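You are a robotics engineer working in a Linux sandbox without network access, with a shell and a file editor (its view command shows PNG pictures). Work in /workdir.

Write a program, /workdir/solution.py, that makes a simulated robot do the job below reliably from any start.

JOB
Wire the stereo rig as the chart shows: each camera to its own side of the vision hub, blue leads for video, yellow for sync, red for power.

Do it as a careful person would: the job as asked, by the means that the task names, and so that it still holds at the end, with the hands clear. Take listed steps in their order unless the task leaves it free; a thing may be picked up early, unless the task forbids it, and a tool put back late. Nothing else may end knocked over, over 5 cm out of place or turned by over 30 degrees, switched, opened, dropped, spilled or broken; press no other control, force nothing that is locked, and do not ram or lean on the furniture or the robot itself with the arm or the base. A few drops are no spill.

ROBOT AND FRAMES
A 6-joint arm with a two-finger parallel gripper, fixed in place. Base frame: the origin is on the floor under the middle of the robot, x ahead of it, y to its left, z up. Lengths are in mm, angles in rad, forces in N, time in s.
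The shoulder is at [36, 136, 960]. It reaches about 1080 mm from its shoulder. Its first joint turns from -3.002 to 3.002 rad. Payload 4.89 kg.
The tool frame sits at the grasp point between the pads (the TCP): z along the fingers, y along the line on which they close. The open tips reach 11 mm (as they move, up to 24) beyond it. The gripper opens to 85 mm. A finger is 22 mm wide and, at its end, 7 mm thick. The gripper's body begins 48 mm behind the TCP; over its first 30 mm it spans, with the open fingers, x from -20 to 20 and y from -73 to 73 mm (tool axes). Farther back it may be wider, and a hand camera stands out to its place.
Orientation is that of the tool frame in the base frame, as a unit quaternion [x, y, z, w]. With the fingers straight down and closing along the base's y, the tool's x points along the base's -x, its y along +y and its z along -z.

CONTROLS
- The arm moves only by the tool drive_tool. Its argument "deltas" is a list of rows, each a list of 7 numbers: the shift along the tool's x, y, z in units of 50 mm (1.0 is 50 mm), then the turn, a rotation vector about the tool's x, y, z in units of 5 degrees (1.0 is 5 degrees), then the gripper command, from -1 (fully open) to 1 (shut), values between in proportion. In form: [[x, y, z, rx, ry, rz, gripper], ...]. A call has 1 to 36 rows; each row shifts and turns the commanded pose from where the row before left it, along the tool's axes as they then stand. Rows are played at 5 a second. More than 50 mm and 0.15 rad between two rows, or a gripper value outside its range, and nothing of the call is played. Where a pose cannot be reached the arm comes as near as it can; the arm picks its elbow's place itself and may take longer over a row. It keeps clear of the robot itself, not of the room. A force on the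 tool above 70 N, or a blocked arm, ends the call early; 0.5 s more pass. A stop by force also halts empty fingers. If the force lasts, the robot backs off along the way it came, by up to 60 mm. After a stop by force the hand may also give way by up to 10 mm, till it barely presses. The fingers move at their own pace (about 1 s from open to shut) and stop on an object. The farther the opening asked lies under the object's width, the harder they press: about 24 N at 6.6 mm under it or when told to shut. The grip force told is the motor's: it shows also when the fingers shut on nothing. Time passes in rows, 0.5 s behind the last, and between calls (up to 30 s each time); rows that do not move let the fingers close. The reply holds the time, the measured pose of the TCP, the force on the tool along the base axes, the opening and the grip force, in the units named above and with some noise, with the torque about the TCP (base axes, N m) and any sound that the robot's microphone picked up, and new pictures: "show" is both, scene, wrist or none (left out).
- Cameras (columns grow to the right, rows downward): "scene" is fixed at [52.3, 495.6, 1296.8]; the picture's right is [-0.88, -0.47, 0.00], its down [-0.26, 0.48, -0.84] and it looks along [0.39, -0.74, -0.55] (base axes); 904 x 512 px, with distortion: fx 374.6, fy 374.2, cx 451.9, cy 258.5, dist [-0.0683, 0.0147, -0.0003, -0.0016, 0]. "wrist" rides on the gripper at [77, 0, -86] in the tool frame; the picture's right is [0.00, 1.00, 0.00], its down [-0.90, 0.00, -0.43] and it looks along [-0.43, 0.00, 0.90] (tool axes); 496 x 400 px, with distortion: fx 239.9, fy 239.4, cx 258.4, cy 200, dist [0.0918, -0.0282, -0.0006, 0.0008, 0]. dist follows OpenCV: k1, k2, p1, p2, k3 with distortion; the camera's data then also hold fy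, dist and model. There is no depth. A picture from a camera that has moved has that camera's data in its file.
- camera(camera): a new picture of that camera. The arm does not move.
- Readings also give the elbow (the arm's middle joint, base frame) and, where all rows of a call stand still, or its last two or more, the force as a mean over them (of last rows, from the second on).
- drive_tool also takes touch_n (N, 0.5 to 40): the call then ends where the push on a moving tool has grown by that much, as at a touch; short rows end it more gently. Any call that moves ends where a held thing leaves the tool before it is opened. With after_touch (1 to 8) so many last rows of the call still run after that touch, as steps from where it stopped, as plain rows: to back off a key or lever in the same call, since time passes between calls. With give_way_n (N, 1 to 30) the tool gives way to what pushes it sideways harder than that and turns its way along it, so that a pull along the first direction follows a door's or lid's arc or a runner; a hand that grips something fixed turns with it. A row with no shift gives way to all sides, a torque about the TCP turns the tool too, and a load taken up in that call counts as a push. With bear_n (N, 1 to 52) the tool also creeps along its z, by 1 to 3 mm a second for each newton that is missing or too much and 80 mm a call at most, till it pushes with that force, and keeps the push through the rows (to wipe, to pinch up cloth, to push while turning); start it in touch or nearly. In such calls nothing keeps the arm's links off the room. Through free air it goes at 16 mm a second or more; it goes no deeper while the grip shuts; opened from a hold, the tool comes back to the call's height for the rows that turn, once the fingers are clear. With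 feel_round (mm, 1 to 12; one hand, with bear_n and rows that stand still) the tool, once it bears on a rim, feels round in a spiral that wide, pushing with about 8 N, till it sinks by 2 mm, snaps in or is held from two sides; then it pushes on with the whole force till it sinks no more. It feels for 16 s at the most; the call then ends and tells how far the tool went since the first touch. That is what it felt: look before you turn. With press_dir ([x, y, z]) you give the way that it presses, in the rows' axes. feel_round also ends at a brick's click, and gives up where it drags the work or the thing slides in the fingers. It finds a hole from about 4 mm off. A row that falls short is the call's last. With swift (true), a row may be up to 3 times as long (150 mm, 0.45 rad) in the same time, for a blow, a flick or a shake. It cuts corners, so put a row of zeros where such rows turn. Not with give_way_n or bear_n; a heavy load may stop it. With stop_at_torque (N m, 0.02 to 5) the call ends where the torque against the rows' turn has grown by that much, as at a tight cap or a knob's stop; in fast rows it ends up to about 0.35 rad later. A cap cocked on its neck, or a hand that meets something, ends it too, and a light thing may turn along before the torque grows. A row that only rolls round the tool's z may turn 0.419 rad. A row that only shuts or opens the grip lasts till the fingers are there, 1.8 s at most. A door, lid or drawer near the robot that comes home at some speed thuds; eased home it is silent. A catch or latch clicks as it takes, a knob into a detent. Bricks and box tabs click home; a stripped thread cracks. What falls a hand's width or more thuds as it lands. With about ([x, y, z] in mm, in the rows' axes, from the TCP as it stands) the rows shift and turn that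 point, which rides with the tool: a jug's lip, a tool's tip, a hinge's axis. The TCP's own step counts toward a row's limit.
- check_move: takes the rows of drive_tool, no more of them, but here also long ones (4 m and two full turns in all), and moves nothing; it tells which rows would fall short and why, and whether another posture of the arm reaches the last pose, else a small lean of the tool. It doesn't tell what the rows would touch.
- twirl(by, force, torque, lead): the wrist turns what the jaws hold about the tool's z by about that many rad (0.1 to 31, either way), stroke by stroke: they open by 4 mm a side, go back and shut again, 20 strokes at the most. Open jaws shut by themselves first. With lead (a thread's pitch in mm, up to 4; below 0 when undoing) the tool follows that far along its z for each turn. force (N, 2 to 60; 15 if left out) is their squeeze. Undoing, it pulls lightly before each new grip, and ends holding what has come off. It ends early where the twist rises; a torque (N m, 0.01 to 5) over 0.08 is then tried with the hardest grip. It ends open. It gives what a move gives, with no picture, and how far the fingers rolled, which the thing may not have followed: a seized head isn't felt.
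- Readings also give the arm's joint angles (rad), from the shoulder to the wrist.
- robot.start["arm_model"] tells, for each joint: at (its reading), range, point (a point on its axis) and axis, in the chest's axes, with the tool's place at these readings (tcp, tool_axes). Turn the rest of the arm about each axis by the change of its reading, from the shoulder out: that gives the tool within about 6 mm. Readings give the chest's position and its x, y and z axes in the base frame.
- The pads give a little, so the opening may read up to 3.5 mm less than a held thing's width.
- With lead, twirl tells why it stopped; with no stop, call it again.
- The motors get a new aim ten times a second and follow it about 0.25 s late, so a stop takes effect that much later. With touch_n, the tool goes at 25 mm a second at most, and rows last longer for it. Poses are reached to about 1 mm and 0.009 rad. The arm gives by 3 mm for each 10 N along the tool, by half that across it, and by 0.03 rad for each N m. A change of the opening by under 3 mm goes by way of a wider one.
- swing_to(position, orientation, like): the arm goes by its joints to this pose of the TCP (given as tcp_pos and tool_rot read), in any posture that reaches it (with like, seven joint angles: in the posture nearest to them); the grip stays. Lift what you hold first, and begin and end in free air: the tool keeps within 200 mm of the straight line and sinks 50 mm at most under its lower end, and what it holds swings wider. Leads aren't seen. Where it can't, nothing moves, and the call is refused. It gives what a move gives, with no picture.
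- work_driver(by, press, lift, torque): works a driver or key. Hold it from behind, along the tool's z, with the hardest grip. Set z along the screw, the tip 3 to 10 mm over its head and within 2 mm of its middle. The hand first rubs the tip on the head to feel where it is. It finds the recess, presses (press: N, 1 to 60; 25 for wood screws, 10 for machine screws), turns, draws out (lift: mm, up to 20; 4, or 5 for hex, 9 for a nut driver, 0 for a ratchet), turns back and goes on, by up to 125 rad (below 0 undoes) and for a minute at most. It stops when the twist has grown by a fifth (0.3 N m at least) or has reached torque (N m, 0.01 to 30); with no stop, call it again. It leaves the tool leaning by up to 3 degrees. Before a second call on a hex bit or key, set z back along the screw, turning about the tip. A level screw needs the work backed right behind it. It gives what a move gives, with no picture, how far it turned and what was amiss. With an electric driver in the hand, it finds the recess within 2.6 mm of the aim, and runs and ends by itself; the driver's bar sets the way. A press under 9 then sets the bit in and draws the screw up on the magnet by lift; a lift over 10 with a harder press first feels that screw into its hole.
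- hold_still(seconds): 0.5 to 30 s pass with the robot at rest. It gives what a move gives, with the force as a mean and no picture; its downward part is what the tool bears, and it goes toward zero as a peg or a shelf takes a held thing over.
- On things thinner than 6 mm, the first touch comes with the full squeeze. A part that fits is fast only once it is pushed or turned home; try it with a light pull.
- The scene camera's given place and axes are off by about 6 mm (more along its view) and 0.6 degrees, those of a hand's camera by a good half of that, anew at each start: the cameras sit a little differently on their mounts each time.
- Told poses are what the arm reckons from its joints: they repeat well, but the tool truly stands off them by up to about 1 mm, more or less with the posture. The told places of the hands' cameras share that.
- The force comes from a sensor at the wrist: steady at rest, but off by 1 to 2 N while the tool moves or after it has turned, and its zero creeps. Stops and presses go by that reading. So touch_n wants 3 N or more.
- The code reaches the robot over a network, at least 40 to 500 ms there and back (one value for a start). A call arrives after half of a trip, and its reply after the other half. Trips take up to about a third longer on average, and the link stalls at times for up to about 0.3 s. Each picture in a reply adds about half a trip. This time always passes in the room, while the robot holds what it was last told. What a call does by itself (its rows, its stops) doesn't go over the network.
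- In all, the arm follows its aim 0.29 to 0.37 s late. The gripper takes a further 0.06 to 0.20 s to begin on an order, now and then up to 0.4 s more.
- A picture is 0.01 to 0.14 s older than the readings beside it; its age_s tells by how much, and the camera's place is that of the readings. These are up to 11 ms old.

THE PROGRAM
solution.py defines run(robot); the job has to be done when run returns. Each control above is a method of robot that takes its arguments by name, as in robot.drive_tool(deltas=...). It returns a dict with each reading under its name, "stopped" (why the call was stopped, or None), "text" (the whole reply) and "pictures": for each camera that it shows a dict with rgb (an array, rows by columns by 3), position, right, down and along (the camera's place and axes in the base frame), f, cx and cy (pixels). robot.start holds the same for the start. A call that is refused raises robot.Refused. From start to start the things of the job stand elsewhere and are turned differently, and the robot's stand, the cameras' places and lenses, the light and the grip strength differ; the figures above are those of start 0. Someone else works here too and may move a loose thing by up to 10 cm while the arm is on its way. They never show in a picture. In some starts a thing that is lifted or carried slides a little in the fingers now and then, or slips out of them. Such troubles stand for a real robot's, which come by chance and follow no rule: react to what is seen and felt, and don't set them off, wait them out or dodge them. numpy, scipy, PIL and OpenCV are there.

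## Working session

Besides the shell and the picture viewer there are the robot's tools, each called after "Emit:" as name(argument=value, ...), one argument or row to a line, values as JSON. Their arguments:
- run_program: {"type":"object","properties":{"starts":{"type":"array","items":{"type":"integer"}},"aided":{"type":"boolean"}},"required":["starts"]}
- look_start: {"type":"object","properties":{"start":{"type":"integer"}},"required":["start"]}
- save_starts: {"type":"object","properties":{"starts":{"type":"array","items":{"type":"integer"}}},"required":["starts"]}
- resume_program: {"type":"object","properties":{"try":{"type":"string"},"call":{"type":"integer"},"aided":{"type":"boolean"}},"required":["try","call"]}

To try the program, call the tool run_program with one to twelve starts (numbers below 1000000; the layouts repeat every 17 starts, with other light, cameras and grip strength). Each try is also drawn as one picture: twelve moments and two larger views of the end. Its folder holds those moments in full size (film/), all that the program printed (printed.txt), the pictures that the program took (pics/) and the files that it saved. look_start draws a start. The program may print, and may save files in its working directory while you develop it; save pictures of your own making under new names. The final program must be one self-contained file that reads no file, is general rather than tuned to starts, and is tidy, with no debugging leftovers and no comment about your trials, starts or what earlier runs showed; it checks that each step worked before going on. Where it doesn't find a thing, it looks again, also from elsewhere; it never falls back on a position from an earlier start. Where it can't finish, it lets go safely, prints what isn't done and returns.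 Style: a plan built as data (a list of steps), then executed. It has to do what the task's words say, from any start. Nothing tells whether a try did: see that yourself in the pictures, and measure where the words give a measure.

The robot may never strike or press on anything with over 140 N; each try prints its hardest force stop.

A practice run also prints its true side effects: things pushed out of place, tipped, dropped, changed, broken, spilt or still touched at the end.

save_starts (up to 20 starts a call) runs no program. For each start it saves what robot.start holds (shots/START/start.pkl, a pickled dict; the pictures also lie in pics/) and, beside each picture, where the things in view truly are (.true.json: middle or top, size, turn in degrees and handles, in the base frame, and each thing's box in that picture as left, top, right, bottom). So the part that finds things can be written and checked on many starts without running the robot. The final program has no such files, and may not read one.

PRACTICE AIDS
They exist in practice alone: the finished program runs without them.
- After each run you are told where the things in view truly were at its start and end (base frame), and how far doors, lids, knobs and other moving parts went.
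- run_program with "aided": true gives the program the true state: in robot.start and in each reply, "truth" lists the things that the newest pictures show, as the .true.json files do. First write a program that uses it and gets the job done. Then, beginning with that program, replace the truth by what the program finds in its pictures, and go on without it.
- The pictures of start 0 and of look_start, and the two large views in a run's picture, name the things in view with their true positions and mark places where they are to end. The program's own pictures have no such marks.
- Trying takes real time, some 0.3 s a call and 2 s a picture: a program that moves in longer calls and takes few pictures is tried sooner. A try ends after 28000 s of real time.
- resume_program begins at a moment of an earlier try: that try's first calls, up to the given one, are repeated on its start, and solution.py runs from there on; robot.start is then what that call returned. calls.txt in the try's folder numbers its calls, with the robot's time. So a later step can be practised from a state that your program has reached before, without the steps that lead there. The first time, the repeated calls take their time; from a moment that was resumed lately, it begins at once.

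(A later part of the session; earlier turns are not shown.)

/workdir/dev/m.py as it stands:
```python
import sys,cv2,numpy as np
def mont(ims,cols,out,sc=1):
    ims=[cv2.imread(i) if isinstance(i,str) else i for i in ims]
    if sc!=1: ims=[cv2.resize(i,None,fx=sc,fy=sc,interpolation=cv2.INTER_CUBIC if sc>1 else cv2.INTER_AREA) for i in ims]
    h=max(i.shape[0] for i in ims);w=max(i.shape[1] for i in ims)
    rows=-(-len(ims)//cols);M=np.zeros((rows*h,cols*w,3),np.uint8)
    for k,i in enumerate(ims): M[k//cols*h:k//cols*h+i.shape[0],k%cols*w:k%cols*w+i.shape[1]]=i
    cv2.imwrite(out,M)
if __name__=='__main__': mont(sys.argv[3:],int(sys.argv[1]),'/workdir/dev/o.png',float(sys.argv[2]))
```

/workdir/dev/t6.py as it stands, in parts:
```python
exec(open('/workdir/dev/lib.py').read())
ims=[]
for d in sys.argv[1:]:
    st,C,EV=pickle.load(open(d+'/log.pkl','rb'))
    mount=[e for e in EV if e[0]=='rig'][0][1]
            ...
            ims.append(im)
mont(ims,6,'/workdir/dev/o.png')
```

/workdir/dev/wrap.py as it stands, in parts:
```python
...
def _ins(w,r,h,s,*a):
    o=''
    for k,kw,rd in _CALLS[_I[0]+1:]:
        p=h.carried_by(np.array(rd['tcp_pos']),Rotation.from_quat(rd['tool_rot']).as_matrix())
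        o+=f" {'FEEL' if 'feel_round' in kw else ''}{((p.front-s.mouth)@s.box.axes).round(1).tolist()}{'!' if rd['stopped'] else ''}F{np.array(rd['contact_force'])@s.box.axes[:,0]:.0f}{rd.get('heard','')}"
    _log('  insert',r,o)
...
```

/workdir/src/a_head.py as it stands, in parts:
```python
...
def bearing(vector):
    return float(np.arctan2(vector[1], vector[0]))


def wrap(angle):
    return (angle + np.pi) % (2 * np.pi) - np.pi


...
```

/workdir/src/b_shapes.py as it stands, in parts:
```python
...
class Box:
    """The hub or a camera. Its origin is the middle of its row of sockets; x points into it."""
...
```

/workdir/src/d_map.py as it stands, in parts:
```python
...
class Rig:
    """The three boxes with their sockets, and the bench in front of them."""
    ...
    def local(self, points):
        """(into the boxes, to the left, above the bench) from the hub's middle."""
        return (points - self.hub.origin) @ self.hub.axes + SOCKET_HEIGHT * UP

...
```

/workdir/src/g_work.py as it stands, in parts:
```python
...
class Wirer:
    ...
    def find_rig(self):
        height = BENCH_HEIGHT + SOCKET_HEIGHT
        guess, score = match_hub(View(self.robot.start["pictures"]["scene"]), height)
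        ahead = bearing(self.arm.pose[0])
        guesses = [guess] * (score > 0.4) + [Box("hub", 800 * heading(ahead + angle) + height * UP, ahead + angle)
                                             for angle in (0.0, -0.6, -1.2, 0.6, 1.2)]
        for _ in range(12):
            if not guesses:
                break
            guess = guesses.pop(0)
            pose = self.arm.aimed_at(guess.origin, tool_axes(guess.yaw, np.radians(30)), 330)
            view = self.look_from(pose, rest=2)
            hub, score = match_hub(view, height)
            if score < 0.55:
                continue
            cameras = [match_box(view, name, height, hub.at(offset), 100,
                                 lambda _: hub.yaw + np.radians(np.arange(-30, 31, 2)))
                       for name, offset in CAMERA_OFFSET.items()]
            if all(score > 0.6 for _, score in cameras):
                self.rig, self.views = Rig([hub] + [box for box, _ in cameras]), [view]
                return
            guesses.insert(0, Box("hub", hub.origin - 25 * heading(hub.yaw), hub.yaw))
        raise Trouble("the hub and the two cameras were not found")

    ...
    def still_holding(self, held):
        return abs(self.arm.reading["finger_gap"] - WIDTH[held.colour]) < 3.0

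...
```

Emit:
run_program(
  starts=[16,9,1],
  aided=true,
)

```text
start 16: the program ran to its end; ended at 732 s after 268 calls; force stops 0; side effects: none; picture: runs/008_start16/film.png
truly, at the start (base frame, mm): yellow sync lead middle [689.0, 395.0, 743.0]; yellow sync plug middle [672.0, 225.0, 747.0], turned 175.0 degrees; yellow sync plug middle [705.0, 565.0, 747.0], turned -5.0 degrees; red power lead middle [855.0, 456.0, 743.0]; red power plug middle [866.0, 287.0, 747.0], turned 180.0 degrees; red power plug middle [867.0, 623.0, 747.0], turned 0.0 degrees; blue video lead middle [858.0, 282.0, 743.0]; blue video plug middle [851.0, 112.0, 747.0], turned 178.0 degrees; blue video plug middle [864.0, 452.0, 747.0], turned -2.0 degrees; blue video lead middle [692.0, -115.0, 744.0]; blue video plug middle [680.0, 50.0, 748.0], turned 1.0 degrees; blue video plug middle [681.0, -290.0, 747.0], turned -180.0 degrees; yellow sync lead middle [755.0, -39.0, 743.0]; yellow sync plug middle [759.0, 131.0, 747.0], turned -1.0 degrees; yellow sync plug middle [751.0, -210.0, 747.0], turned 179.0 degrees; red power lead middle [703.0, 42.0, 743.0]
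truly, at the end (base frame, mm): yellow sync lead middle [782.0, 297.0, 766.0]; yellow sync plug middle [868.0, 205.0, 780.0], turned -90.0 degrees; yellow sync plug middle [868.0, 385.0, 779.0], turned -90.0 degrees; red power lead middle [821.0, 362.0, 775.0]; red power plug middle [806.0, 224.0, 751.0], turned -13.0 degrees; red power plug middle [866.0, 420.0, 780.0], turned 87.0 degrees; blue video lead middle [773.0, 296.0, 761.0]; blue video plug middle [867.0, 240.0, 780.0], turned -90.0 degrees; blue video plug middle [868.0, 350.0, 780.0], turned -90.0 degrees; blue video lead middle [775.0, 8.0, 766.0]; blue video plug middle [868.0, 60.0, 780.0], turned -90.0 degrees; blue video plug middle [867.0, -50.0, 780.0], turned -90.0 degrees; yellow sync lead middle [819.0, 25.0, 776.0]; yellow sync plug middle [868.0, 95.0, 780.0], turned -90.0 degrees; yellow sync plug middle [867.0, -85.0, 780.0], turned -90.0 degrees; red power lead middle [808.0, 5.0, 771.0]
left red lead: the cable is no longer where it was seen
left red lead: the cable is no longer where it was seen
left red lead: the cable is no longer where it was seen
left red lead: the cable is no longer where it was seen
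left red lead: the cable is no longer where it was seen
left red lead: the cable is no longer where it was seen
left red lead: the cable is no longer where it was seen
left red lead: the cable is no longer where it was seen
left red lead: the cable is no longer where it was seen
left red lead: the cable is no longer where it was seen
left red lead: the cable is no longer where it was seen
left red lead: the cable is no longer where it was seen
left red lead: the cable is no longer where it was seen
left red lead: the cable is no longer where it was seen
left red lead: the cable is no longer where it was seen
left red lead: the cable is no longer where it was seen
left red lead: the cable is no longer where it was seen
left red lead: the cable is no longer where it was seen
left red lead: the cable is no longer where it was seen
left red lead: the cable is no longer where it was seen
Stopped: the cable is no longer where it was seen. Not done: connect the left camera's red lead; check the plugs; stand clear

start 9: the program ran to its end; ended at 400 s after 153 calls; force stops 0; side effects: none; picture: runs/008_start9/film.png
truly, at the start (base frame, mm): yellow sync lead middle [676.0, 389.0, 743.0]; yellow sync plug middle [656.0, 220.0, 747.0], turned 173.0 degrees; yellow sync plug middle [695.0, 559.0, 747.0], turned -7.0 degrees; red power lead middle [758.0, 385.0, 743.0]; red power plug middle [699.0, 227.0, 747.0], turned 160.0 degrees; red power plug middle [815.0, 543.0, 747.0], turned -20.0 degrees; blue video lead middle [843.0, 361.0, 744.0]; blue video plug middle [811.0, 193.0, 747.0], turned 164.0 degrees; blue video plug middle [908.0, 519.0, 747.0], turned -16.0 degrees; blue video lead middle [635.0, -21.0, 743.0]; blue video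 plug middle [617.0, 148.0, 747.0], turned 6.0 degrees; blue video plug middle [653.0, -190.0, 747.0], turned -174.0 degrees; yellow sync lead middle [801.0, -74.0, 743.0]; yellow sync plug middle [784.0, 95.0, 747.0], turned 6.0 degrees; yellow sync plug middle [818.0, -244.0, 747.0], turned -174.0 degrees; red power lead middle [777.0, -170.0, 743.0]
truly, at the end (base frame, mm): yellow sync lead middle [676.0, 390.0, 743.0]; yellow sync plug middle [656.0, 221.0, 748.0], turned 174.0 degrees; yellow sync plug middle [695.0, 559.0, 748.0], turned -7.0 degrees; red power lead middle [721.0, 227.0, 751.0]; red power plug middle [815.0, 121.0, 780.0], turned -92.0 degrees; red power plug middle [712.0, 389.0, 748.0], turned -6.0 degrees; blue video lead middle [763.0, 190.0, 778.0]; blue video plug middle [728.0, 204.0, 751.0], turned -17.0 degrees; blue video plug middle [815.0, 299.0, 781.0], turned -85.0 degrees; blue video lead middle [634.0, -21.0, 743.0]; blue video plug middle [617.0, 148.0, 747.0], turned 6.0 degrees; blue video plug middle [653.0, -190.0, 747.0], turned -174.0 degrees; yellow sync lead middle [740.0, -46.0, 768.0]; yellow sync plug middle [818.0, 45.0, 780.0], turned -90.0 degrees; yellow sync plug middle [818.0, -135.0, 780.0], turned -90.0 degrees; red power lead middle [749.0, -50.0, 770.0]
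Stopped: the arm did not arrive (None). Not done: connect the left camera's yellow lead; connect the left camera's red lead; connect the right camera's blue lead; check the plugs; stand clear

start 1: the program ran to its end; ended at 493 s after 202 calls; force stops 0; side effects: none; picture: runs/008_start1/film.png
truly, at the start (base frame, mm): yellow sync lead middle [634.0, 236.0, 743.0]; yellow sync plug middle [616.0, 66.0, 747.0], turned 174.0 degrees; yellow sync plug middle [652.0, 405.0, 747.0], turned -6.0 degrees; red power lead middle [689.0, 308.0, 743.0]; red power plug middle [699.0, 140.0, 747.0], turned -177.0 degrees; red power plug middle [679.0, 476.0, 747.0], turned 3.0 degrees; blue video lead middle [781.0, 216.0, 743.0]; blue video plug middle [774.0, 46.0, 747.0], turned 174.0 degrees; blue video plug middle [810.0, 384.0, 747.0], turned -6.0 degrees; blue video lead middle [630.0, -177.0, 743.0]; blue video plug middle [612.0, -8.0, 747.0], turned 6.0 degrees; blue video plug middle [647.0, -346.0, 747.0], turned -174.0 degrees; yellow sync lead middle [694.0, -149.0, 743.0]; yellow sync plug middle [695.0, 21.0, 747.0], turned 0.0 degrees; yellow sync plug middle [693.0, -320.0, 747.0], turned 180.0 degrees; red power lead middle [790.0, -47.0, 743.0]
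truly, at the end (base frame, mm): yellow sync lead middle [731.0, 197.0, 771.0]; yellow sync plug middle [818.0, 105.0, 780.0], turned -90.0 degrees; yellow sync plug middle [818.0, 285.0, 780.0], turned -90.0 degrees; red power lead middle [752.0, 194.0, 770.0]; red power plug middle [816.0, 70.0, 780.0], turned -90.0 degrees; red power plug middle [816.0, 320.0, 780.0], turned -90.0 degrees; blue video lead middle [723.0, 191.0, 760.0]; blue video plug middle [818.0, 140.0, 780.0], turned -90.0 degrees; blue video plug middle [817.0, 250.0, 780.0], turned -90.0 degrees; blue video lead middle [724.0, -86.0, 765.0]; blue video plug middle [817.0, -40.0, 780.0], turned -90.0 degrees; blue video plug middle [817.0, -150.0, 780.0], turned -90.0 degrees; yellow sync lead middle [733.0, -91.0, 765.0]; yellow sync plug middle [817.0, -5.0, 780.0], turned -90.0 degrees; yellow sync plug middle [818.0, -185.0, 780.0], turned -90.0 degrees; red power lead middle [754.0, -97.0, 767.0]
All six leads are plugged in.
```

```bash
cd /workdir && cat > dev/l.sh <<'E'
#!/bin/bash
# brief log
grep -v -e 'fit2' -e 'held change \[0. 0. 0.\]' $1/log.txt | sed -e "s/the //g; s/ socket//; s/, /,/g" | cut -c1-${2:-200}
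E
chmod +x dev/l.sh; dev/l.sh runs/008_start16 | head -60; echo; dev/l.sh runs/008_start9
```

```text
[9 25s] rig [880.7 148.4 783.5] [ 3.500e-02 -2.853e+00  7.846e+00 -0.000e+00  0.000e+00 -3.000e-03]
[11 32s] FREE left ['b[-29,-36,8]@-88','b[-16,300,8]@88']
[11 32s]   pinch [-46. 132.   3.] [-165.    0.    0.]
[20 62s] PLUG b[-83,255,8]@31 -> left camera's blue tilt 12 gap 28 mate b[-99,-1,8]@-47
[30 85s]   insert True  [-9.8,0.1,-1.0]F-3 [0.5,-0.3,-0.9]F-8snap [0.7,-0.3,-0.9]F-11 [0.8,-0.3,-0.9]F-17
[34 94s] FREE left ['b[-100,0,8]@-47','b[-16,200,41]@0']
[34 94s]   pinch [-134.   34.    3.] [25. 25.  0.]
[43 117s] PLUG b[-73,25,8]@-46 -> hub's left blue tilt 12 gap 28 mate b[-16,200,41]@0
[53 138s]   insert True  [-9.2,-0.4,-0.7]F-0 [1.0,-0.1,-0.9]F-9snap [2.2,-0.2,-1.0]F-11 [2.3,-0.1,-0.9]F-14
[57 147s] PLUG r[-42,432,8]@85 -> left camera's red tilt 26 gap 27 mate r[-73,108,8]@-123
[67 172s]   insert True  [-6.5,-0.3,-0.6]F-3 [0.2,-0.3,-0.8]F-9snap [0.1,-0.3,-0.9]F-15 [0.1,-0.2,-1.0]F-21
[71 181s] FREE left ['r[-72,76,8]@-118','r[-16,270,41]@0']
[71 181s]   pinch [-23. 142.   3.] [-25.  25.   0.]
[72 186s]   TROUBLE free cable is no longer where it was seen gap 18.0
[75 194s] FREE left ['r[-70,83,8]@-109','r[-16,270,41]@0']
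[75 194s]   pinch [-26. 136.   3.] [-83.  34.   0.]
[76 199s]   TROUBLE free cable is no longer where it was seen gap 17.6
[79 208s] FREE left ['r[-72,76,8]@-118','r[-16,270,41]@0']
[79 208s]   pinch [-24. 142.   3.] [-25.  25.   0.]
[80 212s]   TROUBLE free cable is no longer where it was seen gap 17.6
[83 221s] FREE left ['r[-69,84,8]@-110','r[-16,270,41]@0']
[83 221s]   pinch [-27. 136.   3.] [-55.  23.   0.]
[84 225s]   TROUBLE free cable is no longer where it was seen gap 18.4
[87 234s] FREE left ['r[-70,84,8]@-109','r[-16,270,41]@0']
[87 234s]   pinch [-26. 136.   3.] [-32.  13.   0.]
[88 238s]   TROUBLE free cable is no longer where it was seen gap 18.0
[91 247s] FREE left ['r[-72,76,8]@-118','r[-16,270,41]@0']
[91 247s]   pinch [-24. 142.   3.] [-25.  25.   0.]
[92 252s]   TROUBLE free cable is no longer where it was seen gap 18.0
[93 254s]   TROUBLE connect cable is no longer where it was seen gap 18.0
[95 261s] PLUG y[-120,-21,8]@89 -> hub's right yellow tilt 12 gap 27 mate y[-127,-357,8]@-91
[104 283s]   insert True  [-10.5,-0.5,-0.3]F-2 [0.3,-0.6,-0.4]F-12snap [0.4,-0.5,-0.5]F-19
[108 292s] PLUG y[-134,-319,8]@-84 -> right camera's yellow tilt 12 gap 27 mate y[-15,-55,41]@0
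[118 316s]   insert True  [-10.3,-0.6,-0.1]F-1 [0.2,-0.4,0.2]F-8snap [1.6,-0.6,-0.0]F-10 [1.5,-0.6,-0.0]F-16
[122 325s] PLUG y[-210,76,8]@-95 -> hub's left yellow tilt 12 gap 27 mate y[-176,412,8]@84
[131 347s]   insert True  [-10.7,-0.4,-0.2]F-1 [0.5,-0.4,-0.1]F-10snap [0.6,-0.5,-0.0]F-15
[135 357s] PLUG y[-184,308,8]@99 -> left camera's yellow tilt 12 gap 27 mate y[-15,55,41]@0
[144 379s]   insert True  [-10.7,-1.2,-1.0]F-2 [-0.6,-0.6,-0.5]F-13snap [-0.5,-0.6,-0.5]F-17
[148 389s] PLUG r[-161,57,8]@86 -> hub's right red tilt 12 gap 27 mate r[-192,-275,8]@-97
[158 412s]   insert True  [-6.8,-0.4,-0.1]F-3 [0.3,-0.4,-0.5]F-10snap [0.3,-0.4,-0.5]F-15 [0.4,-0.4,-0.7]F-18
[162 421s] FREE right ['r[-196,-268,8]@-105','r[-15,-20,41]@0']
[162 421s]   pinch [-150. -162.    3.] [115.  48.   0.]
[171 447s] PLUG r[-121,-246,8]@-94 -> right camera's red tilt 12 gap 27 mate r[-15,-20,41]@0
[181 474s]   insert True  [-9.0,-0.0,-0.4]!F-0 FEEL[1.0,-0.6,-0.1]!F-1snap [1.0,-0.6,0.1]F-7 [1.0,-0.7,0.0]F-14
[185 483s] PLUG b[-198,-103,8]@92 -> hub's right blue tilt 12 gap 28 mate b[-196,-437,8]@-89
[195 507s]   insert True  [-8.7,0.0,-0.4]F-1 [1.1,0.1,-0.6]F-9snap [2.6,-0.2,-0.5]F-10 [2.6,-0.2,-0.5]F-15
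[199 517s] PLUG b[-193,-351,8]@-100 -> right camera's blue tilt 12 gap 28 mate b[-15,-90,41]@0
[210 542s]   insert True  [-9.6,0.3,-0.3]F-2 [1.6,-0.4,-0.2]F-8snap [2.2,-0.3,-0.2]F-11 [2.3,-0.3,-0.1]F-14 [2.3,-0.3,-0.2]F-18
[214 551s] FREE left ['r[-73,72,8]@-115','r[-16,270,41]@0']
[214 551s]   pinch [-26. 138.   3.] [-25.  25.   0.]
[215 556s]   TROUBLE free cable is no longer where it was seen gap 18.0
[218 564s] FREE left ['r[-73,72,8]@-115','r[-16,270,41]@0']
[218 564s]   pinch [-26. 140.   3.] [-25.  25.   0.]
[219 569s]   TROUBLE free cable is no longer where it was seen gap 18.0
[222 577s] FREE left ['r[-73,72,8]@-115','r[-16,270,41]@0']
[222 577s]   pinch [-26. 138.   3.] [-32.  13.   0.]
[223 582s]   TROUBLE free cable is no longer where it was seen gap 18.4
[226 591s] FREE left ['r[-73,71,8]@-115','r[-16,270,41]@0']
[226 591s]   pinch [-26. 138.   3.] [-25.  25.   0.]
[227 595s]   TROUBLE free cable is no longer where it was seen gap 18.0

[9 26s] rig [829.1 100.8 780.8] [ 9.780e-01 -4.523e+00  2.654e+00 -8.000e-03  9.000e-03 -1.000e-03]
[11 33s] FREE left ['b[-16,95,8]@-107','b[79,417,8]@73']
[11 33s]   pinch [ 57. 360.   3.] [-152.   63.    0.]
[20 62s] FREE left ['b[-38,172,8]@-69','b[-49,462,8]@55']
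[20 62s]   pinch [-58. 216.   3.] [-117. -117.    0.]
[29 91s] PLUG b[-171,51,8]@-82 -> hub's left blue tilt 12 gap 28 mate b[-74,349,8]@55
[39 115s]   insert True  [-9.8,-0.4,-0.8]F-2 [0.7,-0.3,-0.7]F-9snap [0.7,-0.2,-0.7]F-11 [0.8,-0.2,-0.6]F-18
[43 125s] FREE left ['b[-76,344,8]@64','b[-15,90,41]@0']
[43 125s]   pinch [-113.  246.    3.] [ 42. -42.   0.]
[52 151s] PLUG b[-46,294,8]@48 -> left camera's blue tilt 12 gap 28 mate b[-15,90,41]@0
[63 176s]   insert True  [-9.0,-0.4,0.3]F0 [-1.0,-0.3,-1.0]F-12 [1.3,-0.3,-0.9]F-10 [2.3,-0.4,-0.8]F-11snap [2.9,-0.3,-0.9]F-15
[67 185s] PLUG y[-12,-343,8]@-83 -> right camera's yellow tilt 12 gap 27 mate y[-45,-7,8]@96
[76 208s]   insert True  [-10.5,-0.4,-0.7]F-1 [0.5,-0.8,-0.7]F-11snap [0.5,-0.8,-0.8]F-15
[80 218s] FREE right ['y[-39,25,8]@103','y[-15,-235,41]@-0']
[80 218s]   pinch [-33. -76.   3.] [-83. -34.   0.]
[89 243s] PLUG y[-77,-33,8]@43 -> hub's right yellow tilt 12 gap 27 mate y[-15,-235,41]@-0
[99 265s]   insert True  [-10.5,-0.4,-0.3]F-1 [0.9,-0.4,-0.4]F-8snap [0.9,-0.4,-0.4]F-13 [0.9,-0.4,-0.4]F-20
[103 275s] PLUG r[-43,-439,8]@-87 -> right camera's red tilt 12 gap 27 mate r[-76,-102,8]@99
[112 298s]   insert True  [-6.5,-0.3,-0.7]F-3 [0.6,-0.6,-0.8]F-10snap [0.7,-0.7,-0.7]F-15
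[116 308s] FREE right ['r[-73,-68,8]@34','r[-15,-270,41]@-0']
[116 308s]   pinch [-156. -138.    3.] [ 64. -64.   0.]
[125 334s] PLUG r[-61,-90,8]@37 -> hub's right red tilt 12 gap 27 mate r[-15,-270,41]@-0
[135 355s]   insert True  [-6.4,-0.8,-0.7]F-2 [1.7,-0.5,-0.5]F-8snap [1.8,-0.5,-0.5]F-12 [1.8,-0.5,-0.5]F-15
[139 366s] PLUG r[-131,127,8]@-111 -> hub's left red tilt 12 gap 27 mate r[-77,454,8]@78
[149 390s]   insert True  [-7.8,0.2,-1.2]F-5 [-0.5,0.0,-1.0]F-14snap [-0.1,0.0,-0.8]F-16 [-0.0,-0.0,-0.9]F-22
[151 395s]   TROUBLE let_go arm did not arrive (None) gap 23.1
[152 395s]   heard pop
[152 397s]   TROUBLE leads arm did not arrive (None) gap 85.2
[153 400s] cpu 16 filled 7
```

View /workdir/runs/008_start16/film.png

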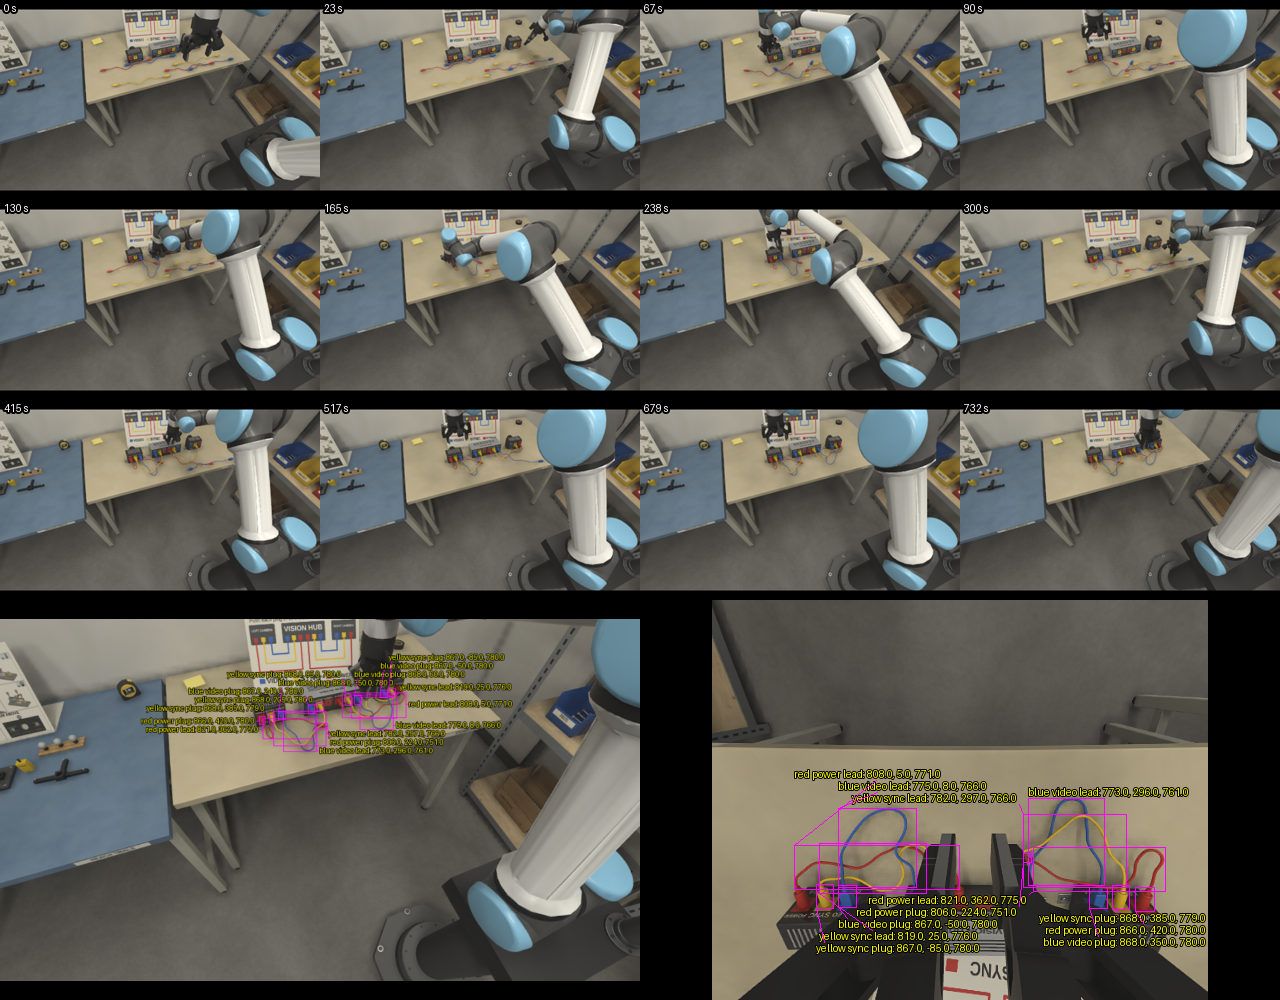

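```bash
cd /workdir && cat > dev/c.py <<'E'
# python3 dev/c.py run from to [scale cols]: list calls and montage their pictures
exec(open('/workdir/dev/lib.py').read())
st,C,EV=pickle.load(open(sys.argv[1]+'/log.pkl','rb'))
e=[e for e in EV if e[0]=='rig'][0]; rig=Rig([Box(*b) for b in e[2]])
ims=[]
sel=[i for part in sys.argv[2].split(',') for i in (range(int(part.split('-')[0]),int(part.split('-')[-1])+1))]
for i in sel:
    if i>=len(C): break
    n,k,r=C[i]; R=Rotation.from_quat(r['tool_rot']).as_matrix()
    if len(sys.argv)<6: print(i,r['t'],len(k.get('deltas',[])),rig.local(np.array(r['tcp_pos'])).round(1).tolist(),'yaw %.0f'%np.degrees(wrap(bearing(R[:,1])-np.pi/2-rig.hub.yaw)),'F',(np.array(r['contact_force'])@rig.hub.axes).round(1).tolist(),'gap',r['finger_gap'],r.get('heard',''),(r['stopped'] or '')[:60])
    for p in r.get('pictures',{}).values():
        im=np.ascontiguousarray(np.asarray(p['rgb'])[::-1,::-1,::-1]); cv2.putText(im,str(i),(4,20),0,.7,(255,255,255),2); ims.append(im)
if ims: mont(ims,int(sys.argv[4]) if len(sys.argv)>4 else 3,'/workdir/dev/o.png',float(sys.argv[3]) if len(sys.argv)>3 else 1)
E
python3 dev/c.py runs/008_start9 138-153; grep -i -m3 -e level -e touch -e bench runs/006_start16/printed.txt
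```

```text
138 365.7 12 [-137.2, 224.4, 262.6] yaw 0 F [0.6, -0.3, -0.3] gap 85.2  
139 370.4 16 [-147.3, 82.1, 135.7] yaw -111 F [0.6, 0.7, -0.5] gap 26.7  
140 373.2 6 [-126.6, 138.1, 48.5] yaw -111 F [0.6, 0.4, -0.6] gap 26.7  
141 375.8 6 [-129.0, 132.7, 28.9] yaw -111 F [0.1, 0.3, 0.2] gap 26.7  
142 377.6 1 [-129.0, 132.6, 28.9] yaw -111 F [0.1, 0.2, 0.1] gap 14.7  
143 382.4 18 [-58.1, 21.0, 60.6] yaw 0 F [-0.3, 2.1, 0.6] gap 14.7  
144 384.2 3 [-37.0, 20.7, 60.6] yaw 0 F [-2.1, 2.6, 0.3] gap 14.7  
145 386.2 5 [-30.1, 20.2, 59.3] yaw -0 F [-4.6, 1.5, -1.0] gap 15.3  
146 388.1 4 [-22.7, 20.0, 59.6] yaw 0 F [-14.2, 0.7, 1.6] gap 15.3 snap 
147 389.2 1 [-22.3, 20.0, 59.8] yaw 0 F [-16.1, 0.7, 2.2] gap 15.3  
148 390.5 1 [-22.1, 20.0, 59.9] yaw 0 F [-22.3, -0.2, 3.3] gap 15.3  
149 392.9 1 [-22.5, 21.2, 59.7] yaw 0 F [-1.3, 3.9, -0.4] gap 21.6  
150 394.6 3 [-26.5, 26.2, 109.7] yaw 1 F [-11.1, 15.9, -19.6] gap 23.1  
151 397.4 9 [-134.5, 219.8, 272.1] yaw -1 F [0.6, -0.0, -0.3] gap 85.2 pop 
152 399.8 6 [-249.7, -0.5, 250.5] yaw 0 F [0.9, 0.2, 0.4] gap 85.2  
touch [870.8   1.  766.5] [-0.1 -0.8  0.3]
```

View /workdir/dev/o.png

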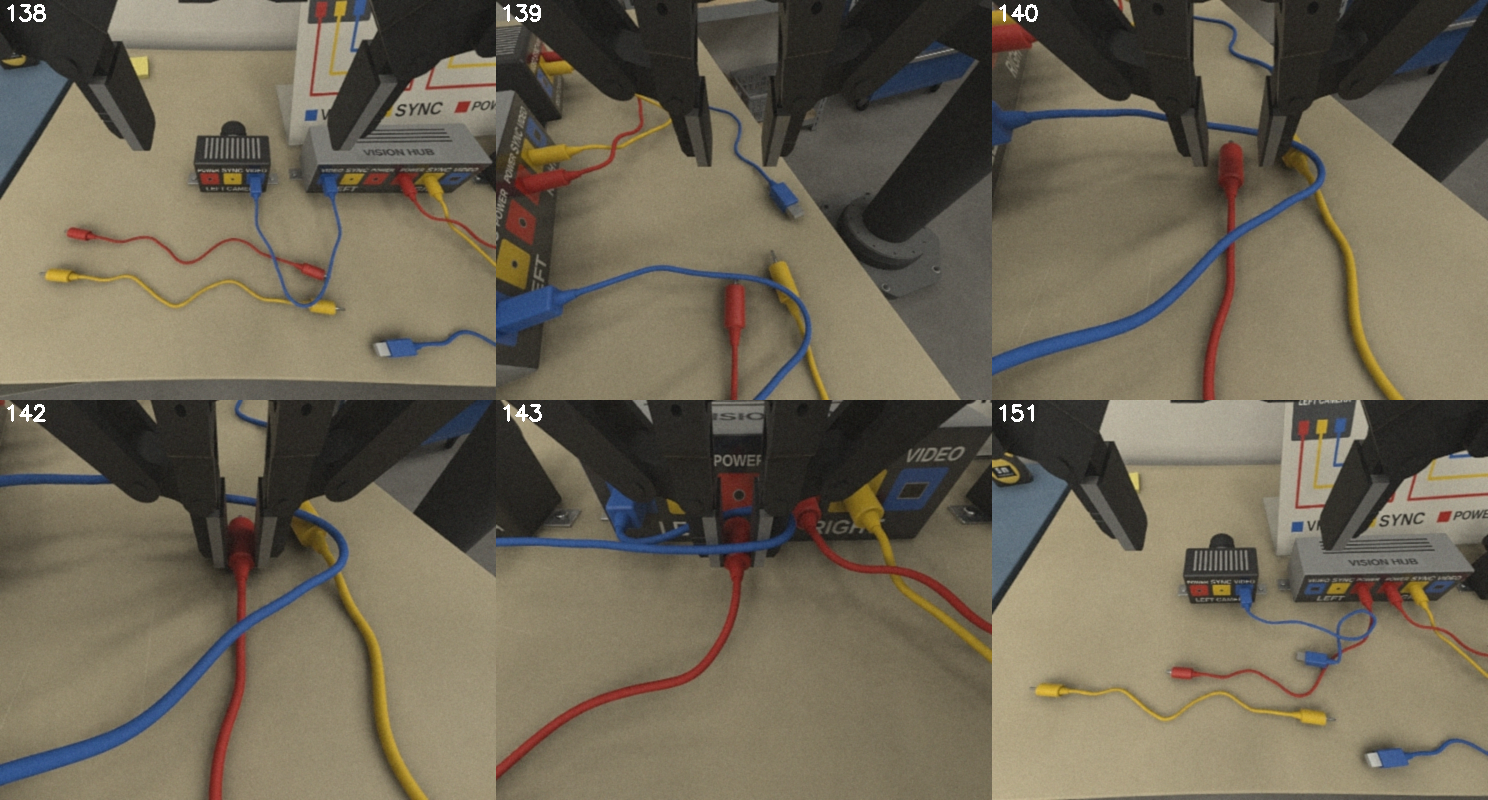

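Emit:
run_program(
  starts=[2,3,4,5,6,7],
  aided=true,
)

```text
start 2: the program ran to its end; ended at 652 s after 275 calls; force stops 0; side effects: none; picture: runs/009_start2/film.png
truly, at the start (base frame, mm): yellow sync lead middle [528.0, 173.0, 743.0]; yellow sync plug middle [529.0, 2.0, 747.0], turned -180.0 degrees; yellow sync plug middle [527.0, 343.0, 747.0], turned 0.0 degrees; red power lead middle [639.0, 50.0, 743.0]; red power plug middle [697.0, -108.0, 747.0], turned -160.0 degrees; red power plug middle [579.0, 208.0, 747.0], turned 20.0 degrees; blue video lead middle [707.0, 156.0, 743.0]; blue video plug middle [703.0, -13.0, 747.0], turned 179.0 degrees; blue video plug middle [710.0, 327.0, 747.0], turned -1.0 degrees; blue video lead middle [600.0, -194.0, 743.0]; blue video plug middle [643.0, -30.0, 747.0], turned -15.0 degrees; blue video plug middle [556.0, -358.0, 747.0], turned 165.0 degrees; yellow sync lead middle [661.0, -361.0, 745.0]; yellow sync plug middle [691.0, -193.0, 747.0], turned -11.0 degrees; yellow sync plug middle [628.0, -528.0, 747.0], turned 169.0 degrees; red power lead middle [673.0, -295.0, 743.0]
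truly, at the end (base frame, mm): yellow sync lead middle [632.0, 98.0, 767.0]; yellow sync plug middle [718.0, 5.0, 780.0], turned -90.0 degrees; yellow sync plug middle [718.0, 185.0, 779.0], turned -90.0 degrees; red power lead middle [653.0, 95.0, 765.0]; red power plug middle [716.0, -30.0, 780.0], turned -90.0 degrees; red power plug middle [716.0, 220.0, 780.0], turned -90.0 degrees; blue video lead middle [623.0, 97.0, 762.0]; blue video plug middle [717.0, 40.0, 780.0], turned -90.0 degrees; blue video plug middle [718.0, 150.0, 780.0], turned -90.0 degrees; blue video lead middle [625.0, -186.0, 762.0]; blue video plug middle [717.0, -140.0, 780.0], turned -90.0 degrees; blue video plug middle [717.0, -250.0, 780.0], turned -90.0 degrees; yellow sync lead middle [634.0, -189.0, 767.0]; yellow sync plug middle [718.0, -105.0, 780.0], turned -90.0 degrees; yellow sync plug middle [718.0, -285.0, 780.0], turned -90.0 degrees; red power lead middle [654.0, -194.0, 767.0]
right yellow lead: a finger came down on something
right yellow lead: a finger came down on something
right yellow lead: a finger came down on something
right yellow lead: a finger came down on something
right blue lead: the plug did not click into the hub's right blue socket
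All six leads are plugged in.

start 3: the program ran to its end; ended at 472 s after 185 calls; force stops 0; side effects: none; picture: runs/009_start3/film.png
truly, at the start (base frame, mm): yellow sync lead middle [678.0, 307.0, 743.0]; yellow sync plug middle [687.0, 136.0, 747.0], turned -177.0 degrees; yellow sync plug middle [669.0, 477.0, 747.0], turned 3.0 degrees; red power lead middle [750.0, 360.0, 743.0]; red power plug middle [744.0, 192.0, 747.0], turned 178.0 degrees; red power plug middle [755.0, 528.0, 747.0], turned -2.0 degrees; blue video lead middle [855.0, 373.0, 743.0]; blue video plug middle [865.0, 203.0, 747.0], turned -176.0 degrees; blue video plug middle [843.0, 542.0, 747.0], turned 4.0 degrees; blue video lead middle [685.0, -106.0, 743.0]; blue video plug middle [680.0, 64.0, 747.0], turned 2.0 degrees; blue video plug middle [689.0, -276.0, 747.0], turned -178.0 degrees; yellow sync lead middle [784.0, -200.0, 743.0]; yellow sync plug middle [770.0, -30.0, 747.0], turned 5.0 degrees; yellow sync plug middle [799.0, -370.0, 747.0], turned -175.0 degrees; red power lead middle [855.0, -194.0, 743.0]
truly, at the end (base frame, mm): yellow sync lead middle [781.0, 248.0, 770.0]; yellow sync plug middle [868.0, 155.0, 780.0], turned -90.0 degrees; yellow sync plug middle [868.0, 335.0, 780.0], turned -90.0 degrees; red power lead middle [800.0, 244.0, 770.0]; red power plug middle [865.0, 120.0, 779.0], turned -90.0 degrees; red power plug middle [865.0, 370.0, 779.0], turned -90.0 degrees; blue video lead middle [773.0, 249.0, 761.0]; blue video plug middle [866.0, 191.0, 781.0], turned -90.0 degrees; blue video plug middle [867.0, 301.0, 780.0], turned -90.0 degrees; blue video lead middle [774.0, -35.0, 765.0]; blue video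 plug middle [867.0, 10.0, 780.0], turned -90.0 degrees; blue video plug middle [868.0, -100.0, 780.0], turned -90.0 degrees; yellow sync lead middle [783.0, -42.0, 765.0]; yellow sync plug middle [868.0, 45.0, 780.0], turned -90.0 degrees; yellow sync plug middle [868.0, -135.0, 780.0], turned -90.0 degrees; red power lead middle [804.0, -45.0, 768.0]
right yellow lead: seen from close by, the plug is not clear
All six leads are plugged in.

start 4: the program ran to its end; ended at 742 s after 394 calls; force stops 0; side effects: none; picture: runs/009_start4/film.png
truly, at the start (base frame, mm): yellow sync lead middle [636.0, 294.0, 744.0]; yellow sync plug middle [637.0, 125.0, 748.0], turned 177.0 degrees; yellow sync plug middle [639.0, 462.0, 747.0], turned -2.0 degrees; red power lead middle [650.0, 217.0, 744.0]; red power plug middle [640.0, 50.0, 747.0], turned 178.0 degrees; red power plug middle [664.0, 383.0, 747.0], turned -3.0 degrees; blue video lead middle [760.0, 209.0, 743.0]; blue video plug middle [746.0, 41.0, 747.0], turned 172.0 degrees; blue video plug middle [794.0, 377.0, 747.0], turned -8.0 degrees; blue video lead middle [712.0, -235.0, 743.0]; blue video plug middle [726.0, -66.0, 747.0], turned -5.0 degrees; blue video plug middle [697.0, -405.0, 747.0], turned 175.0 degrees; yellow sync lead middle [638.0, -217.0, 743.0]; yellow sync plug middle [633.0, -47.0, 747.0], turned 1.0 degrees; yellow sync plug middle [641.0, -388.0, 747.0], turned -179.0 degrees; red power lead middle [762.0, -301.0, 743.0]
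truly, at the end (base frame, mm): yellow sync lead middle [685.0, 153.0, 773.0]; yellow sync plug middle [768.0, 55.0, 780.0], turned -90.0 degrees; yellow sync plug middle [768.0, 235.0, 780.0], turned -90.0 degrees; red power lead middle [696.0, 144.0, 776.0]; red power plug middle [766.0, 21.0, 780.0], turned -91.0 degrees; red power plug middle [766.0, 270.0, 780.0], turned -89.0 degrees; blue video lead middle [680.0, 144.0, 763.0]; blue video plug middle [742.0, 26.0, 748.0], turned -138.0 degrees; blue video plug middle [767.0, 201.0, 780.0], turned -90.0 degrees; blue video lead middle [674.0, -134.0, 763.0]; blue video plug middle [768.0, -89.0, 780.0], turned -90.0 degrees; blue video plug middle [768.0, -200.0, 780.0], turned -90.0 degrees; yellow sync lead middle [683.0, -141.0, 763.0]; yellow sync plug middle [768.0, -55.0, 780.0], turned -90.0 degrees; yellow sync plug middle [768.0, -235.0, 780.0], turned -90.0 degrees; red power lead middle [698.0, -147.0, 765.0]
left blue lead: the plug did not click into the hub's left blue socket
left blue lead: the plug did not click into the hub's left blue socket
left blue lead: the plug did not click into the hub's left blue socket
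left blue lead: the plug did not click into the hub's left blue socket
left blue lead: the plug did not click into the hub's left blue socket
left blue lead: the plug did not click into the hub's left blue socket
left blue lead: there is no room to take hold of the lead
left blue lead: there is no room to take hold of the lead
left blue lead: there is no room to take hold of the lead
left blue lead: there is no room to take hold of the lead
left blue lead: there is no room to take hold of the lead
left blue lead: there is no room to take hold of the lead
left blue lead: there is no room to take hold of the lead
left blue lead: there is no room to take hold of the lead
left blue lead: there is no room to take hold of the lead
left blue lead: there is no room to take hold of the lead
left blue lead: there is no room to take hold of the lead
left blue lead: there is no room to take hold of the lead
left blue lead: there is no room to take hold of the lead
left blue lead: there is no room to take hold of the lead
Stopped: there is no room to take hold of the lead. Not done: connect the left camera's blue lead; check the plugs; stand clear

start 5: the program ran to its end; ended at 405 s after 188 calls; force stops 0; side effects: none; picture: runs/009_start5/film.png
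truly, at the start (base frame, mm): yellow sync lead middle [210.0, 798.0, 743.0]; yellow sync plug middle [350.0, 700.0, 747.0], turned -125.0 degrees; yellow sync plug middle [70.0, 895.0, 747.0], turned 55.0 degrees; red power lead middle [218.0, 640.0, 743.0]; red power plug middle [356.0, 544.0, 747.0], turned -125.0 degrees; red power plug middle [80.0, 736.0, 747.0], turned 55.0 degrees; blue video lead middle [259.0, 764.0, 744.0]; blue video plug middle [345.0, 618.0, 747.0], turned -149.0 degrees; blue video plug middle [171.0, 910.0, 747.0], turned 31.0 degrees; blue video lead middle [555.0, 312.0, 743.0]; blue video plug middle [423.0, 418.0, 747.0], turned 51.0 degrees; blue video plug middle [688.0, 205.0, 747.0], turned -129.0 degrees; yellow sync lead middle [452.0, 426.0, 743.0]; yellow sync plug middle [305.0, 513.0, 747.0], turned 57.0 degrees; yellow sync plug middle [590.0, 326.0, 747.0], turned -123.0 degrees; red power lead middle [635.0, 456.0, 743.0]
truly, at the end (base frame, mm): yellow sync lead middle [307.0, 659.0, 762.0]; yellow sync plug middle [433.0, 653.0, 780.0], turned -45.0 degrees; yellow sync plug middle [306.0, 780.0, 780.0], turned -45.0 degrees; red power lead middle [323.0, 668.0, 773.0]; red power plug middle [457.0, 626.0, 780.0], turned -45.0 degrees; red power plug middle [280.0, 803.0, 780.0], turned -45.0 degrees; blue video lead middle [300.0, 651.0, 762.0]; blue video plug middle [408.0, 677.0, 780.0], turned -45.0 degrees; blue video plug middle [330.0, 755.0, 780.0], turned -45.0 degrees; blue video lead middle [502.0, 451.0, 766.0]; blue video plug middle [535.0, 550.0, 780.0], turned -45.0 degrees; blue video plug middle [613.0, 472.0, 780.0], turned -45.0 degrees; yellow sync lead middle [513.0, 454.0, 765.0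]; yellow sync plug middle [511.0, 575.0, 780.0], turned -45.0 degrees; yellow sync plug middle [639.0, 448.0, 780.0], turned -45.0 degrees; red power lead middle [531.0, 463.0, 765.0]
All six leads are plugged in.

start 6: the program ran to its end; ended at 380 s after 178 calls; force stops 0; side effects: none; picture: runs/009_start6/film.png
truly, at the start (base frame, mm): yellow sync lead middle [280.0, 592.0, 743.0]; yellow sync plug middle [399.0, 470.0, 747.0], turned -136.0 degrees; yellow sync plug middle [161.0, 714.0, 747.0], turned 44.0 degrees; red power lead middle [315.0, 738.0, 744.0]; red power plug middle [421.0, 609.0, 748.0], turned -138.0 degrees; red power plug middle [212.0, 869.0, 747.0], turned 39.0 degrees; blue video lead middle [361.0, 693.0, 745.0]; blue video plug middle [496.0, 592.0, 747.0], turned -125.0 degrees; blue video plug middle [224.0, 791.0, 748.0], turned 58.0 degrees; blue video lead middle [597.0, 307.0, 743.0]; blue video plug middle [483.0, 433.0, 747.0], turned 42.0 degrees; blue video plug middle [711.0, 181.0, 747.0], turned -138.0 degrees; yellow sync lead middle [589.0, 397.0, 743.0]; yellow sync plug middle [460.0, 508.0, 747.0], turned 49.0 degrees; yellow sync plug middle [719.0, 286.0, 747.0], turned -131.0 degrees; red power lead middle [749.0, 408.0, 743.0]
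truly, at the end (base frame, mm): yellow sync lead middle [413.0, 622.0, 769.0]; yellow sync plug middle [539.0, 617.0, 780.0], turned -45.0 degrees; yellow sync plug middle [412.0, 745.0, 780.0], turned -45.0 degrees; red power lead middle [429.0, 634.0, 769.0]; red power plug middle [562.0, 591.0, 780.0], turned -46.0 degrees; red power plug middle [386.0, 768.0, 780.0], turned -45.0 degrees; blue video lead middle [405.0, 619.0, 760.0]; blue video plug middle [514.0, 642.0, 780.0], turned -45.0 degrees; blue video plug middle [436.0, 720.0, 780.0], turned -45.0 degrees; blue video lead middle [608.0, 416.0, 765.0]; blue video plug middle [642.0, 515.0, 780.0], turned -45.0 degrees; blue video plug middle [719.0, 437.0, 780.0], turned -45.0 degrees; yellow sync lead middle [618.0, 419.0, 765.0]; yellow sync plug middle [617.0, 540.0, 780.0], turned -45.0 degrees; red power lead middle [636.0, 429.0, 766.0]; red power plug middle [591.0, 563.0, 780.0], turned -45.0 degrees
All six leads are plugged in.

start 7: the program ran to its end; ended at 518 s after 209 calls; force stops 0; side effects: none; picture: runs/009_start7/film.png
truly, at the start (base frame, mm): yellow sync lead middle [683.0, 275.0, 748.0]; yellow sync plug middle [715.0, 106.0, 747.0], turned -174.0 degrees; yellow sync plug middle [676.0, 442.0, 747.0], turned 8.0 degrees; red power lead middle [684.0, 212.0, 744.0]; red power plug middle [662.0, 46.0, 747.0], turned 179.0 degrees; red power plug middle [721.0, 375.0, 747.0], turned -14.0 degrees; blue video lead middle [709.0, 195.0, 743.0]; blue video plug middle [734.0, 29.0, 747.0], turned -172.0 degrees; blue video plug middle [681.0, 360.0, 747.0], turned 10.0 degrees; blue video lead middle [683.0, -245.0, 743.0]; blue video plug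 middle [682.0, -75.0, 747.0], turned 0.0 degrees; blue video plug middle [684.0, -415.0, 747.0], turned -180.0 degrees; yellow sync lead middle [743.0, -254.0, 743.0]; yellow sync plug middle [753.0, -84.0, 747.0], turned -3.0 degrees; yellow sync plug middle [733.0, -424.0, 747.0], turned 177.0 degrees; red power lead middle [865.0, -208.0, 743.0]
truly, at the end (base frame, mm): yellow sync lead middle [780.0, 139.0, 766.0]; yellow sync plug middle [868.0, 55.0, 780.0], turned -90.0 degrees; yellow sync plug middle [868.0, 235.0, 780.0], turned -90.0 degrees; red power lead middle [803.0, 144.0, 769.0]; red power plug middle [866.0, 20.0, 780.0], turned -90.0 degrees; red power plug middle [866.0, 270.0, 780.0], turned -89.0 degrees; blue video lead middle [773.0, 146.0, 762.0]; blue video plug middle [868.0, 90.0, 780.0], turned -90.0 degrees; blue video plug middle [867.0, 200.0, 780.0], turned -90.0 degrees; blue video lead middle [774.0, -136.0, 765.0]; blue video plug middle [867.0, -90.0, 780.0], turned -90.0 degrees; blue video plug middle [868.0, -200.0, 780.0], turned -90.0 degrees; yellow sync lead middle [783.0, -141.0, 765.0]; yellow sync plug middle [868.0, -55.0, 780.0], turned -90.0 degrees; yellow sync plug middle [868.0, -235.0, 780.0], turned -90.0 degrees; red power lead middle [804.0, -147.0, 766.0]
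left yellow lead: there is no room to take hold of the lead
left yellow lead: there is no room to take hold of the lead
left yellow lead: there is no room to take hold of the lead
left yellow lead: there is no room to take hold of the lead
left yellow lead: there is no room to take hold of the lead
left yellow lead: there is no room to take hold of the lead
All six leads are plugged in.
```

```bash
cd /workdir; for s in 2 3 4 5 6 7; do echo "== $s: $(grep -c FREE runs/009_start$s/log.txt) frees"; dev/l.sh runs/009_start$s 230 | grep -e TROUBLE -e heard -e FEEL -e False -e stop -e rig\  -e survey -e Trace -e cpu| head -14; done
```

```text
== 2: 8 frees
[9 24s] rig [730.1 -50.5 782.1] [-7.750e-01 -1.755e+00 -5.324e+00  1.000e-03  1.200e-02 -4.000e-03]
[74 183s]   TROUBLE free a finger came down on something gap 18.2
[80 201s]   TROUBLE free a finger came down on something gap 17.5
[86 219s]   TROUBLE free a finger came down on something gap 18.5
[92 238s]   TROUBLE free a finger came down on something gap 18.5
[93 240s]   TROUBLE connect a finger came down on something gap 18.5
[187 453s]   insert False  [-8.6,0.6,-0.3]F0 [-2.3,0.0,-2.1]F-15 [-2.2,0.1,-2.1]F-21 [-0.9,0.0,-1.3]F-22
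[195 465s]   insert False  [-9.4,0.3,-0.0]F-0 [-1.2,0.2,-0.5]F-12 [-0.6,0.2,-0.6]F-16 [0.2,0.1,-0.3]F-18 [0.7,0.1,-0.1]F-21
[203 476s]   insert False  [-9.4,0.6,-0.4]F0 [-1.0,0.1,-0.2]F-12 [-0.1,0.1,-0.4]F-14 [0.6,0.3,-0.1]F-16 [1.2,0.2,0.2]F-20
[207 485s]   TROUBLE plug_in plug did not click into hub's right blue gap 15.8
[269 637s]   insert True  [-12.3,0.2,-0.1]!F-0 FEEL[-2.2,1.4,2.0]!F-1 [-0.1,1.3,2.1]F-9snap [1.0,1.2,2.1]F-13
[275 652s] cpu 24 filled 12
== 3: 1 frees
[9 27s] rig [880.3 100.7 781.5] [ 1.384e+00 -3.140e+00  1.944e+00  3.000e-03 -1.000e-03  7.000e-03]
[35 93s]   insert True  [-10.8,-0.3,-0.5]F-6 FEEL[-3.2,0.4,4.4]!F-1 [-1.9,0.5,4.3]F-18 [0.3,0.2,4.1]F-17snap
[68 176s]   TROUBLE pick seen from close by,plug is not clear gap 22.2
[185 471s] cpu 16 filled 12
== 4: 16 frees
[9 21s] rig [7.788e+02 3.000e-01 7.812e+02] [ 1.4980e+00  2.1000e-01 -1.0879e+01  0.0000e+00  7.0000e-03  6.0000e-03]
[36 75s]   insert False  [-9.8,0.6,-0.2]F-1 [-9.5,0.5,-0.6]!F-5 [-9.7,-0.1,-0.6]!F-4 [-9.3,-0.1,-0.4]!F-2 [-9.2,-0.1,-0.2]!F-4
[44 87s]   insert False  [-9.1,0.2,-0.1]F-1 [-9.1,0.1,-0.4]!F-3 [-8.8,0.3,-0.7]!F-3 [-8.7,0.4,-0.4]!F-3 [-8.5,0.3,-0.7]!F-5
[52 98s]   insert False  [-9.3,-0.3,-1.1]F-0 [-8.6,0.3,-0.2]!F-3 [-8.2,0.2,-0.6]!F-3 [-8.3,0.5,-1.0]!F-6 [-7.5,0.3,-1.3]!F-2
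[56 106s]   TROUBLE plug_in plug did not click into hub's left blue gap 15.2
[71 137s]   insert False  [-9.5,0.0,-0.6]F-2 [-9.5,0.1,-0.6]!F-3 [-9.4,0.1,-0.8]!F-4 [-9.3,0.2,-1.0]!F-4 [-9.0,0.1,-1.4]!F-4
[79 149s]   insert False  [-9.2,0.1,-1.0]F-1 [-9.1,0.2,-0.7]!F-5 [-8.9,0.2,-1.3]!F-4 [-8.8,0.0,-1.3]!F-3 [-8.6,0.1,-1.3]!F-3
[87 161s]   insert False  [-9.4,0.3,0.1]F-1 [-8.9,0.0,-0.2]!F-3 [-8.6,0.2,-0.8]!F-3 [-8.5,0.1,-0.9]!F-3 [-8.3,0.2,-1.2]!F-4
[91 169s]   TROUBLE plug_in plug did not click into hub's left blue gap 15.2
[106 202s]   insert False  [-9.3,-0.2,-0.2]F-0 [-9.1,0.2,0.0]!F-2 [-8.7,0.1,-0.2]!F-3 [-8.6,0.3,-0.1]!F-5 [-8.4,0.3,-0.7]!F-4
[114 214s]   insert False  [-8.8,0.4,0.5]F1 [-8.1,0.3,0.1]!F-1 [-7.8,0.3,0.1]!F-3 [-7.4,0.1,0.3]!F-3 [-7.2,0.3,0.0]!F-4
[122 225s]   insert False  [-8.5,0.2,0.0]F-0 [-7.4,-0.1,-0.4]!F-2 [-7.3,-0.1,0.0]!F-3 [-7.0,-0.0,-0.1]!F-2 [-6.9,-0.1,-0.6]!F-3
[126 234s]   TROUBLE plug_in plug did not click into hub's left blue gap 15.2
[141 268s]   insert False  [-10.0,0.3,-0.7]F-0 [-9.4,-0.1,-0.9]!F-2 [-9.2,0.1,-1.2]!F-3 [-8.7,0.3,-1.3]!F-2 [-8.3,0.2,-1.3]!F-3
== 5: 1 frees
[9 23s] rig [481.  622.7 781. ] [-1.242  2.983  0.068 -0.01  -0.    -0.005]
[38 87s]   survey views 2 plugs 9 of 10 leads [('right','blue'),('right','yellow'),('left','yellow'),('left','red')]
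[188 404s] cpu 17 filled 12
== 6: 0 frees
[9 23s] rig [586.5 587.9 781.2] [ 4.885e+00 -1.656e+00 -1.824e+00 -2.000e-03  1.000e-03 -4.000e-03]
[178 380s] cpu 14 filled 12
== 7: 8 frees
[9 26s] rig [879.7  -1.4 781.3] [ 1.920e-01  6.920e-01  3.283e+00 -3.000e-03 -1.000e-03 -1.000e-03]
[110 283s]   insert False  [-10.2,-0.7,-0.7]!F-1 [-10.1,-0.8,-0.7]!F-4 [-10.1,-0.9,-1.1]!F-4 [-10.1,-0.9,-1.5]!F-4 [-10.1,-0.9,-1.3]!F-4
[134 339s]   TROUBLE free there is no room to take hold of lead gap 85.2
[134 339s]   TROUBLE free there is no room to take hold of lead gap 85.2
[134 339s]   TROUBLE free there is no room to take hold of lead gap 85.2
[134 339s]   TROUBLE free there is no room to take hold of lead gap 85.2
[134 339s]   TROUBLE free there is no room to take hold of lead gap 85.2
[134 339s]   TROUBLE free there is no room to take hold of lead gap 85.2
[134 339s]   TROUBLE connect there is no room to take hold of lead gap 85.2
[209 518s] cpu 16 filled 12
```

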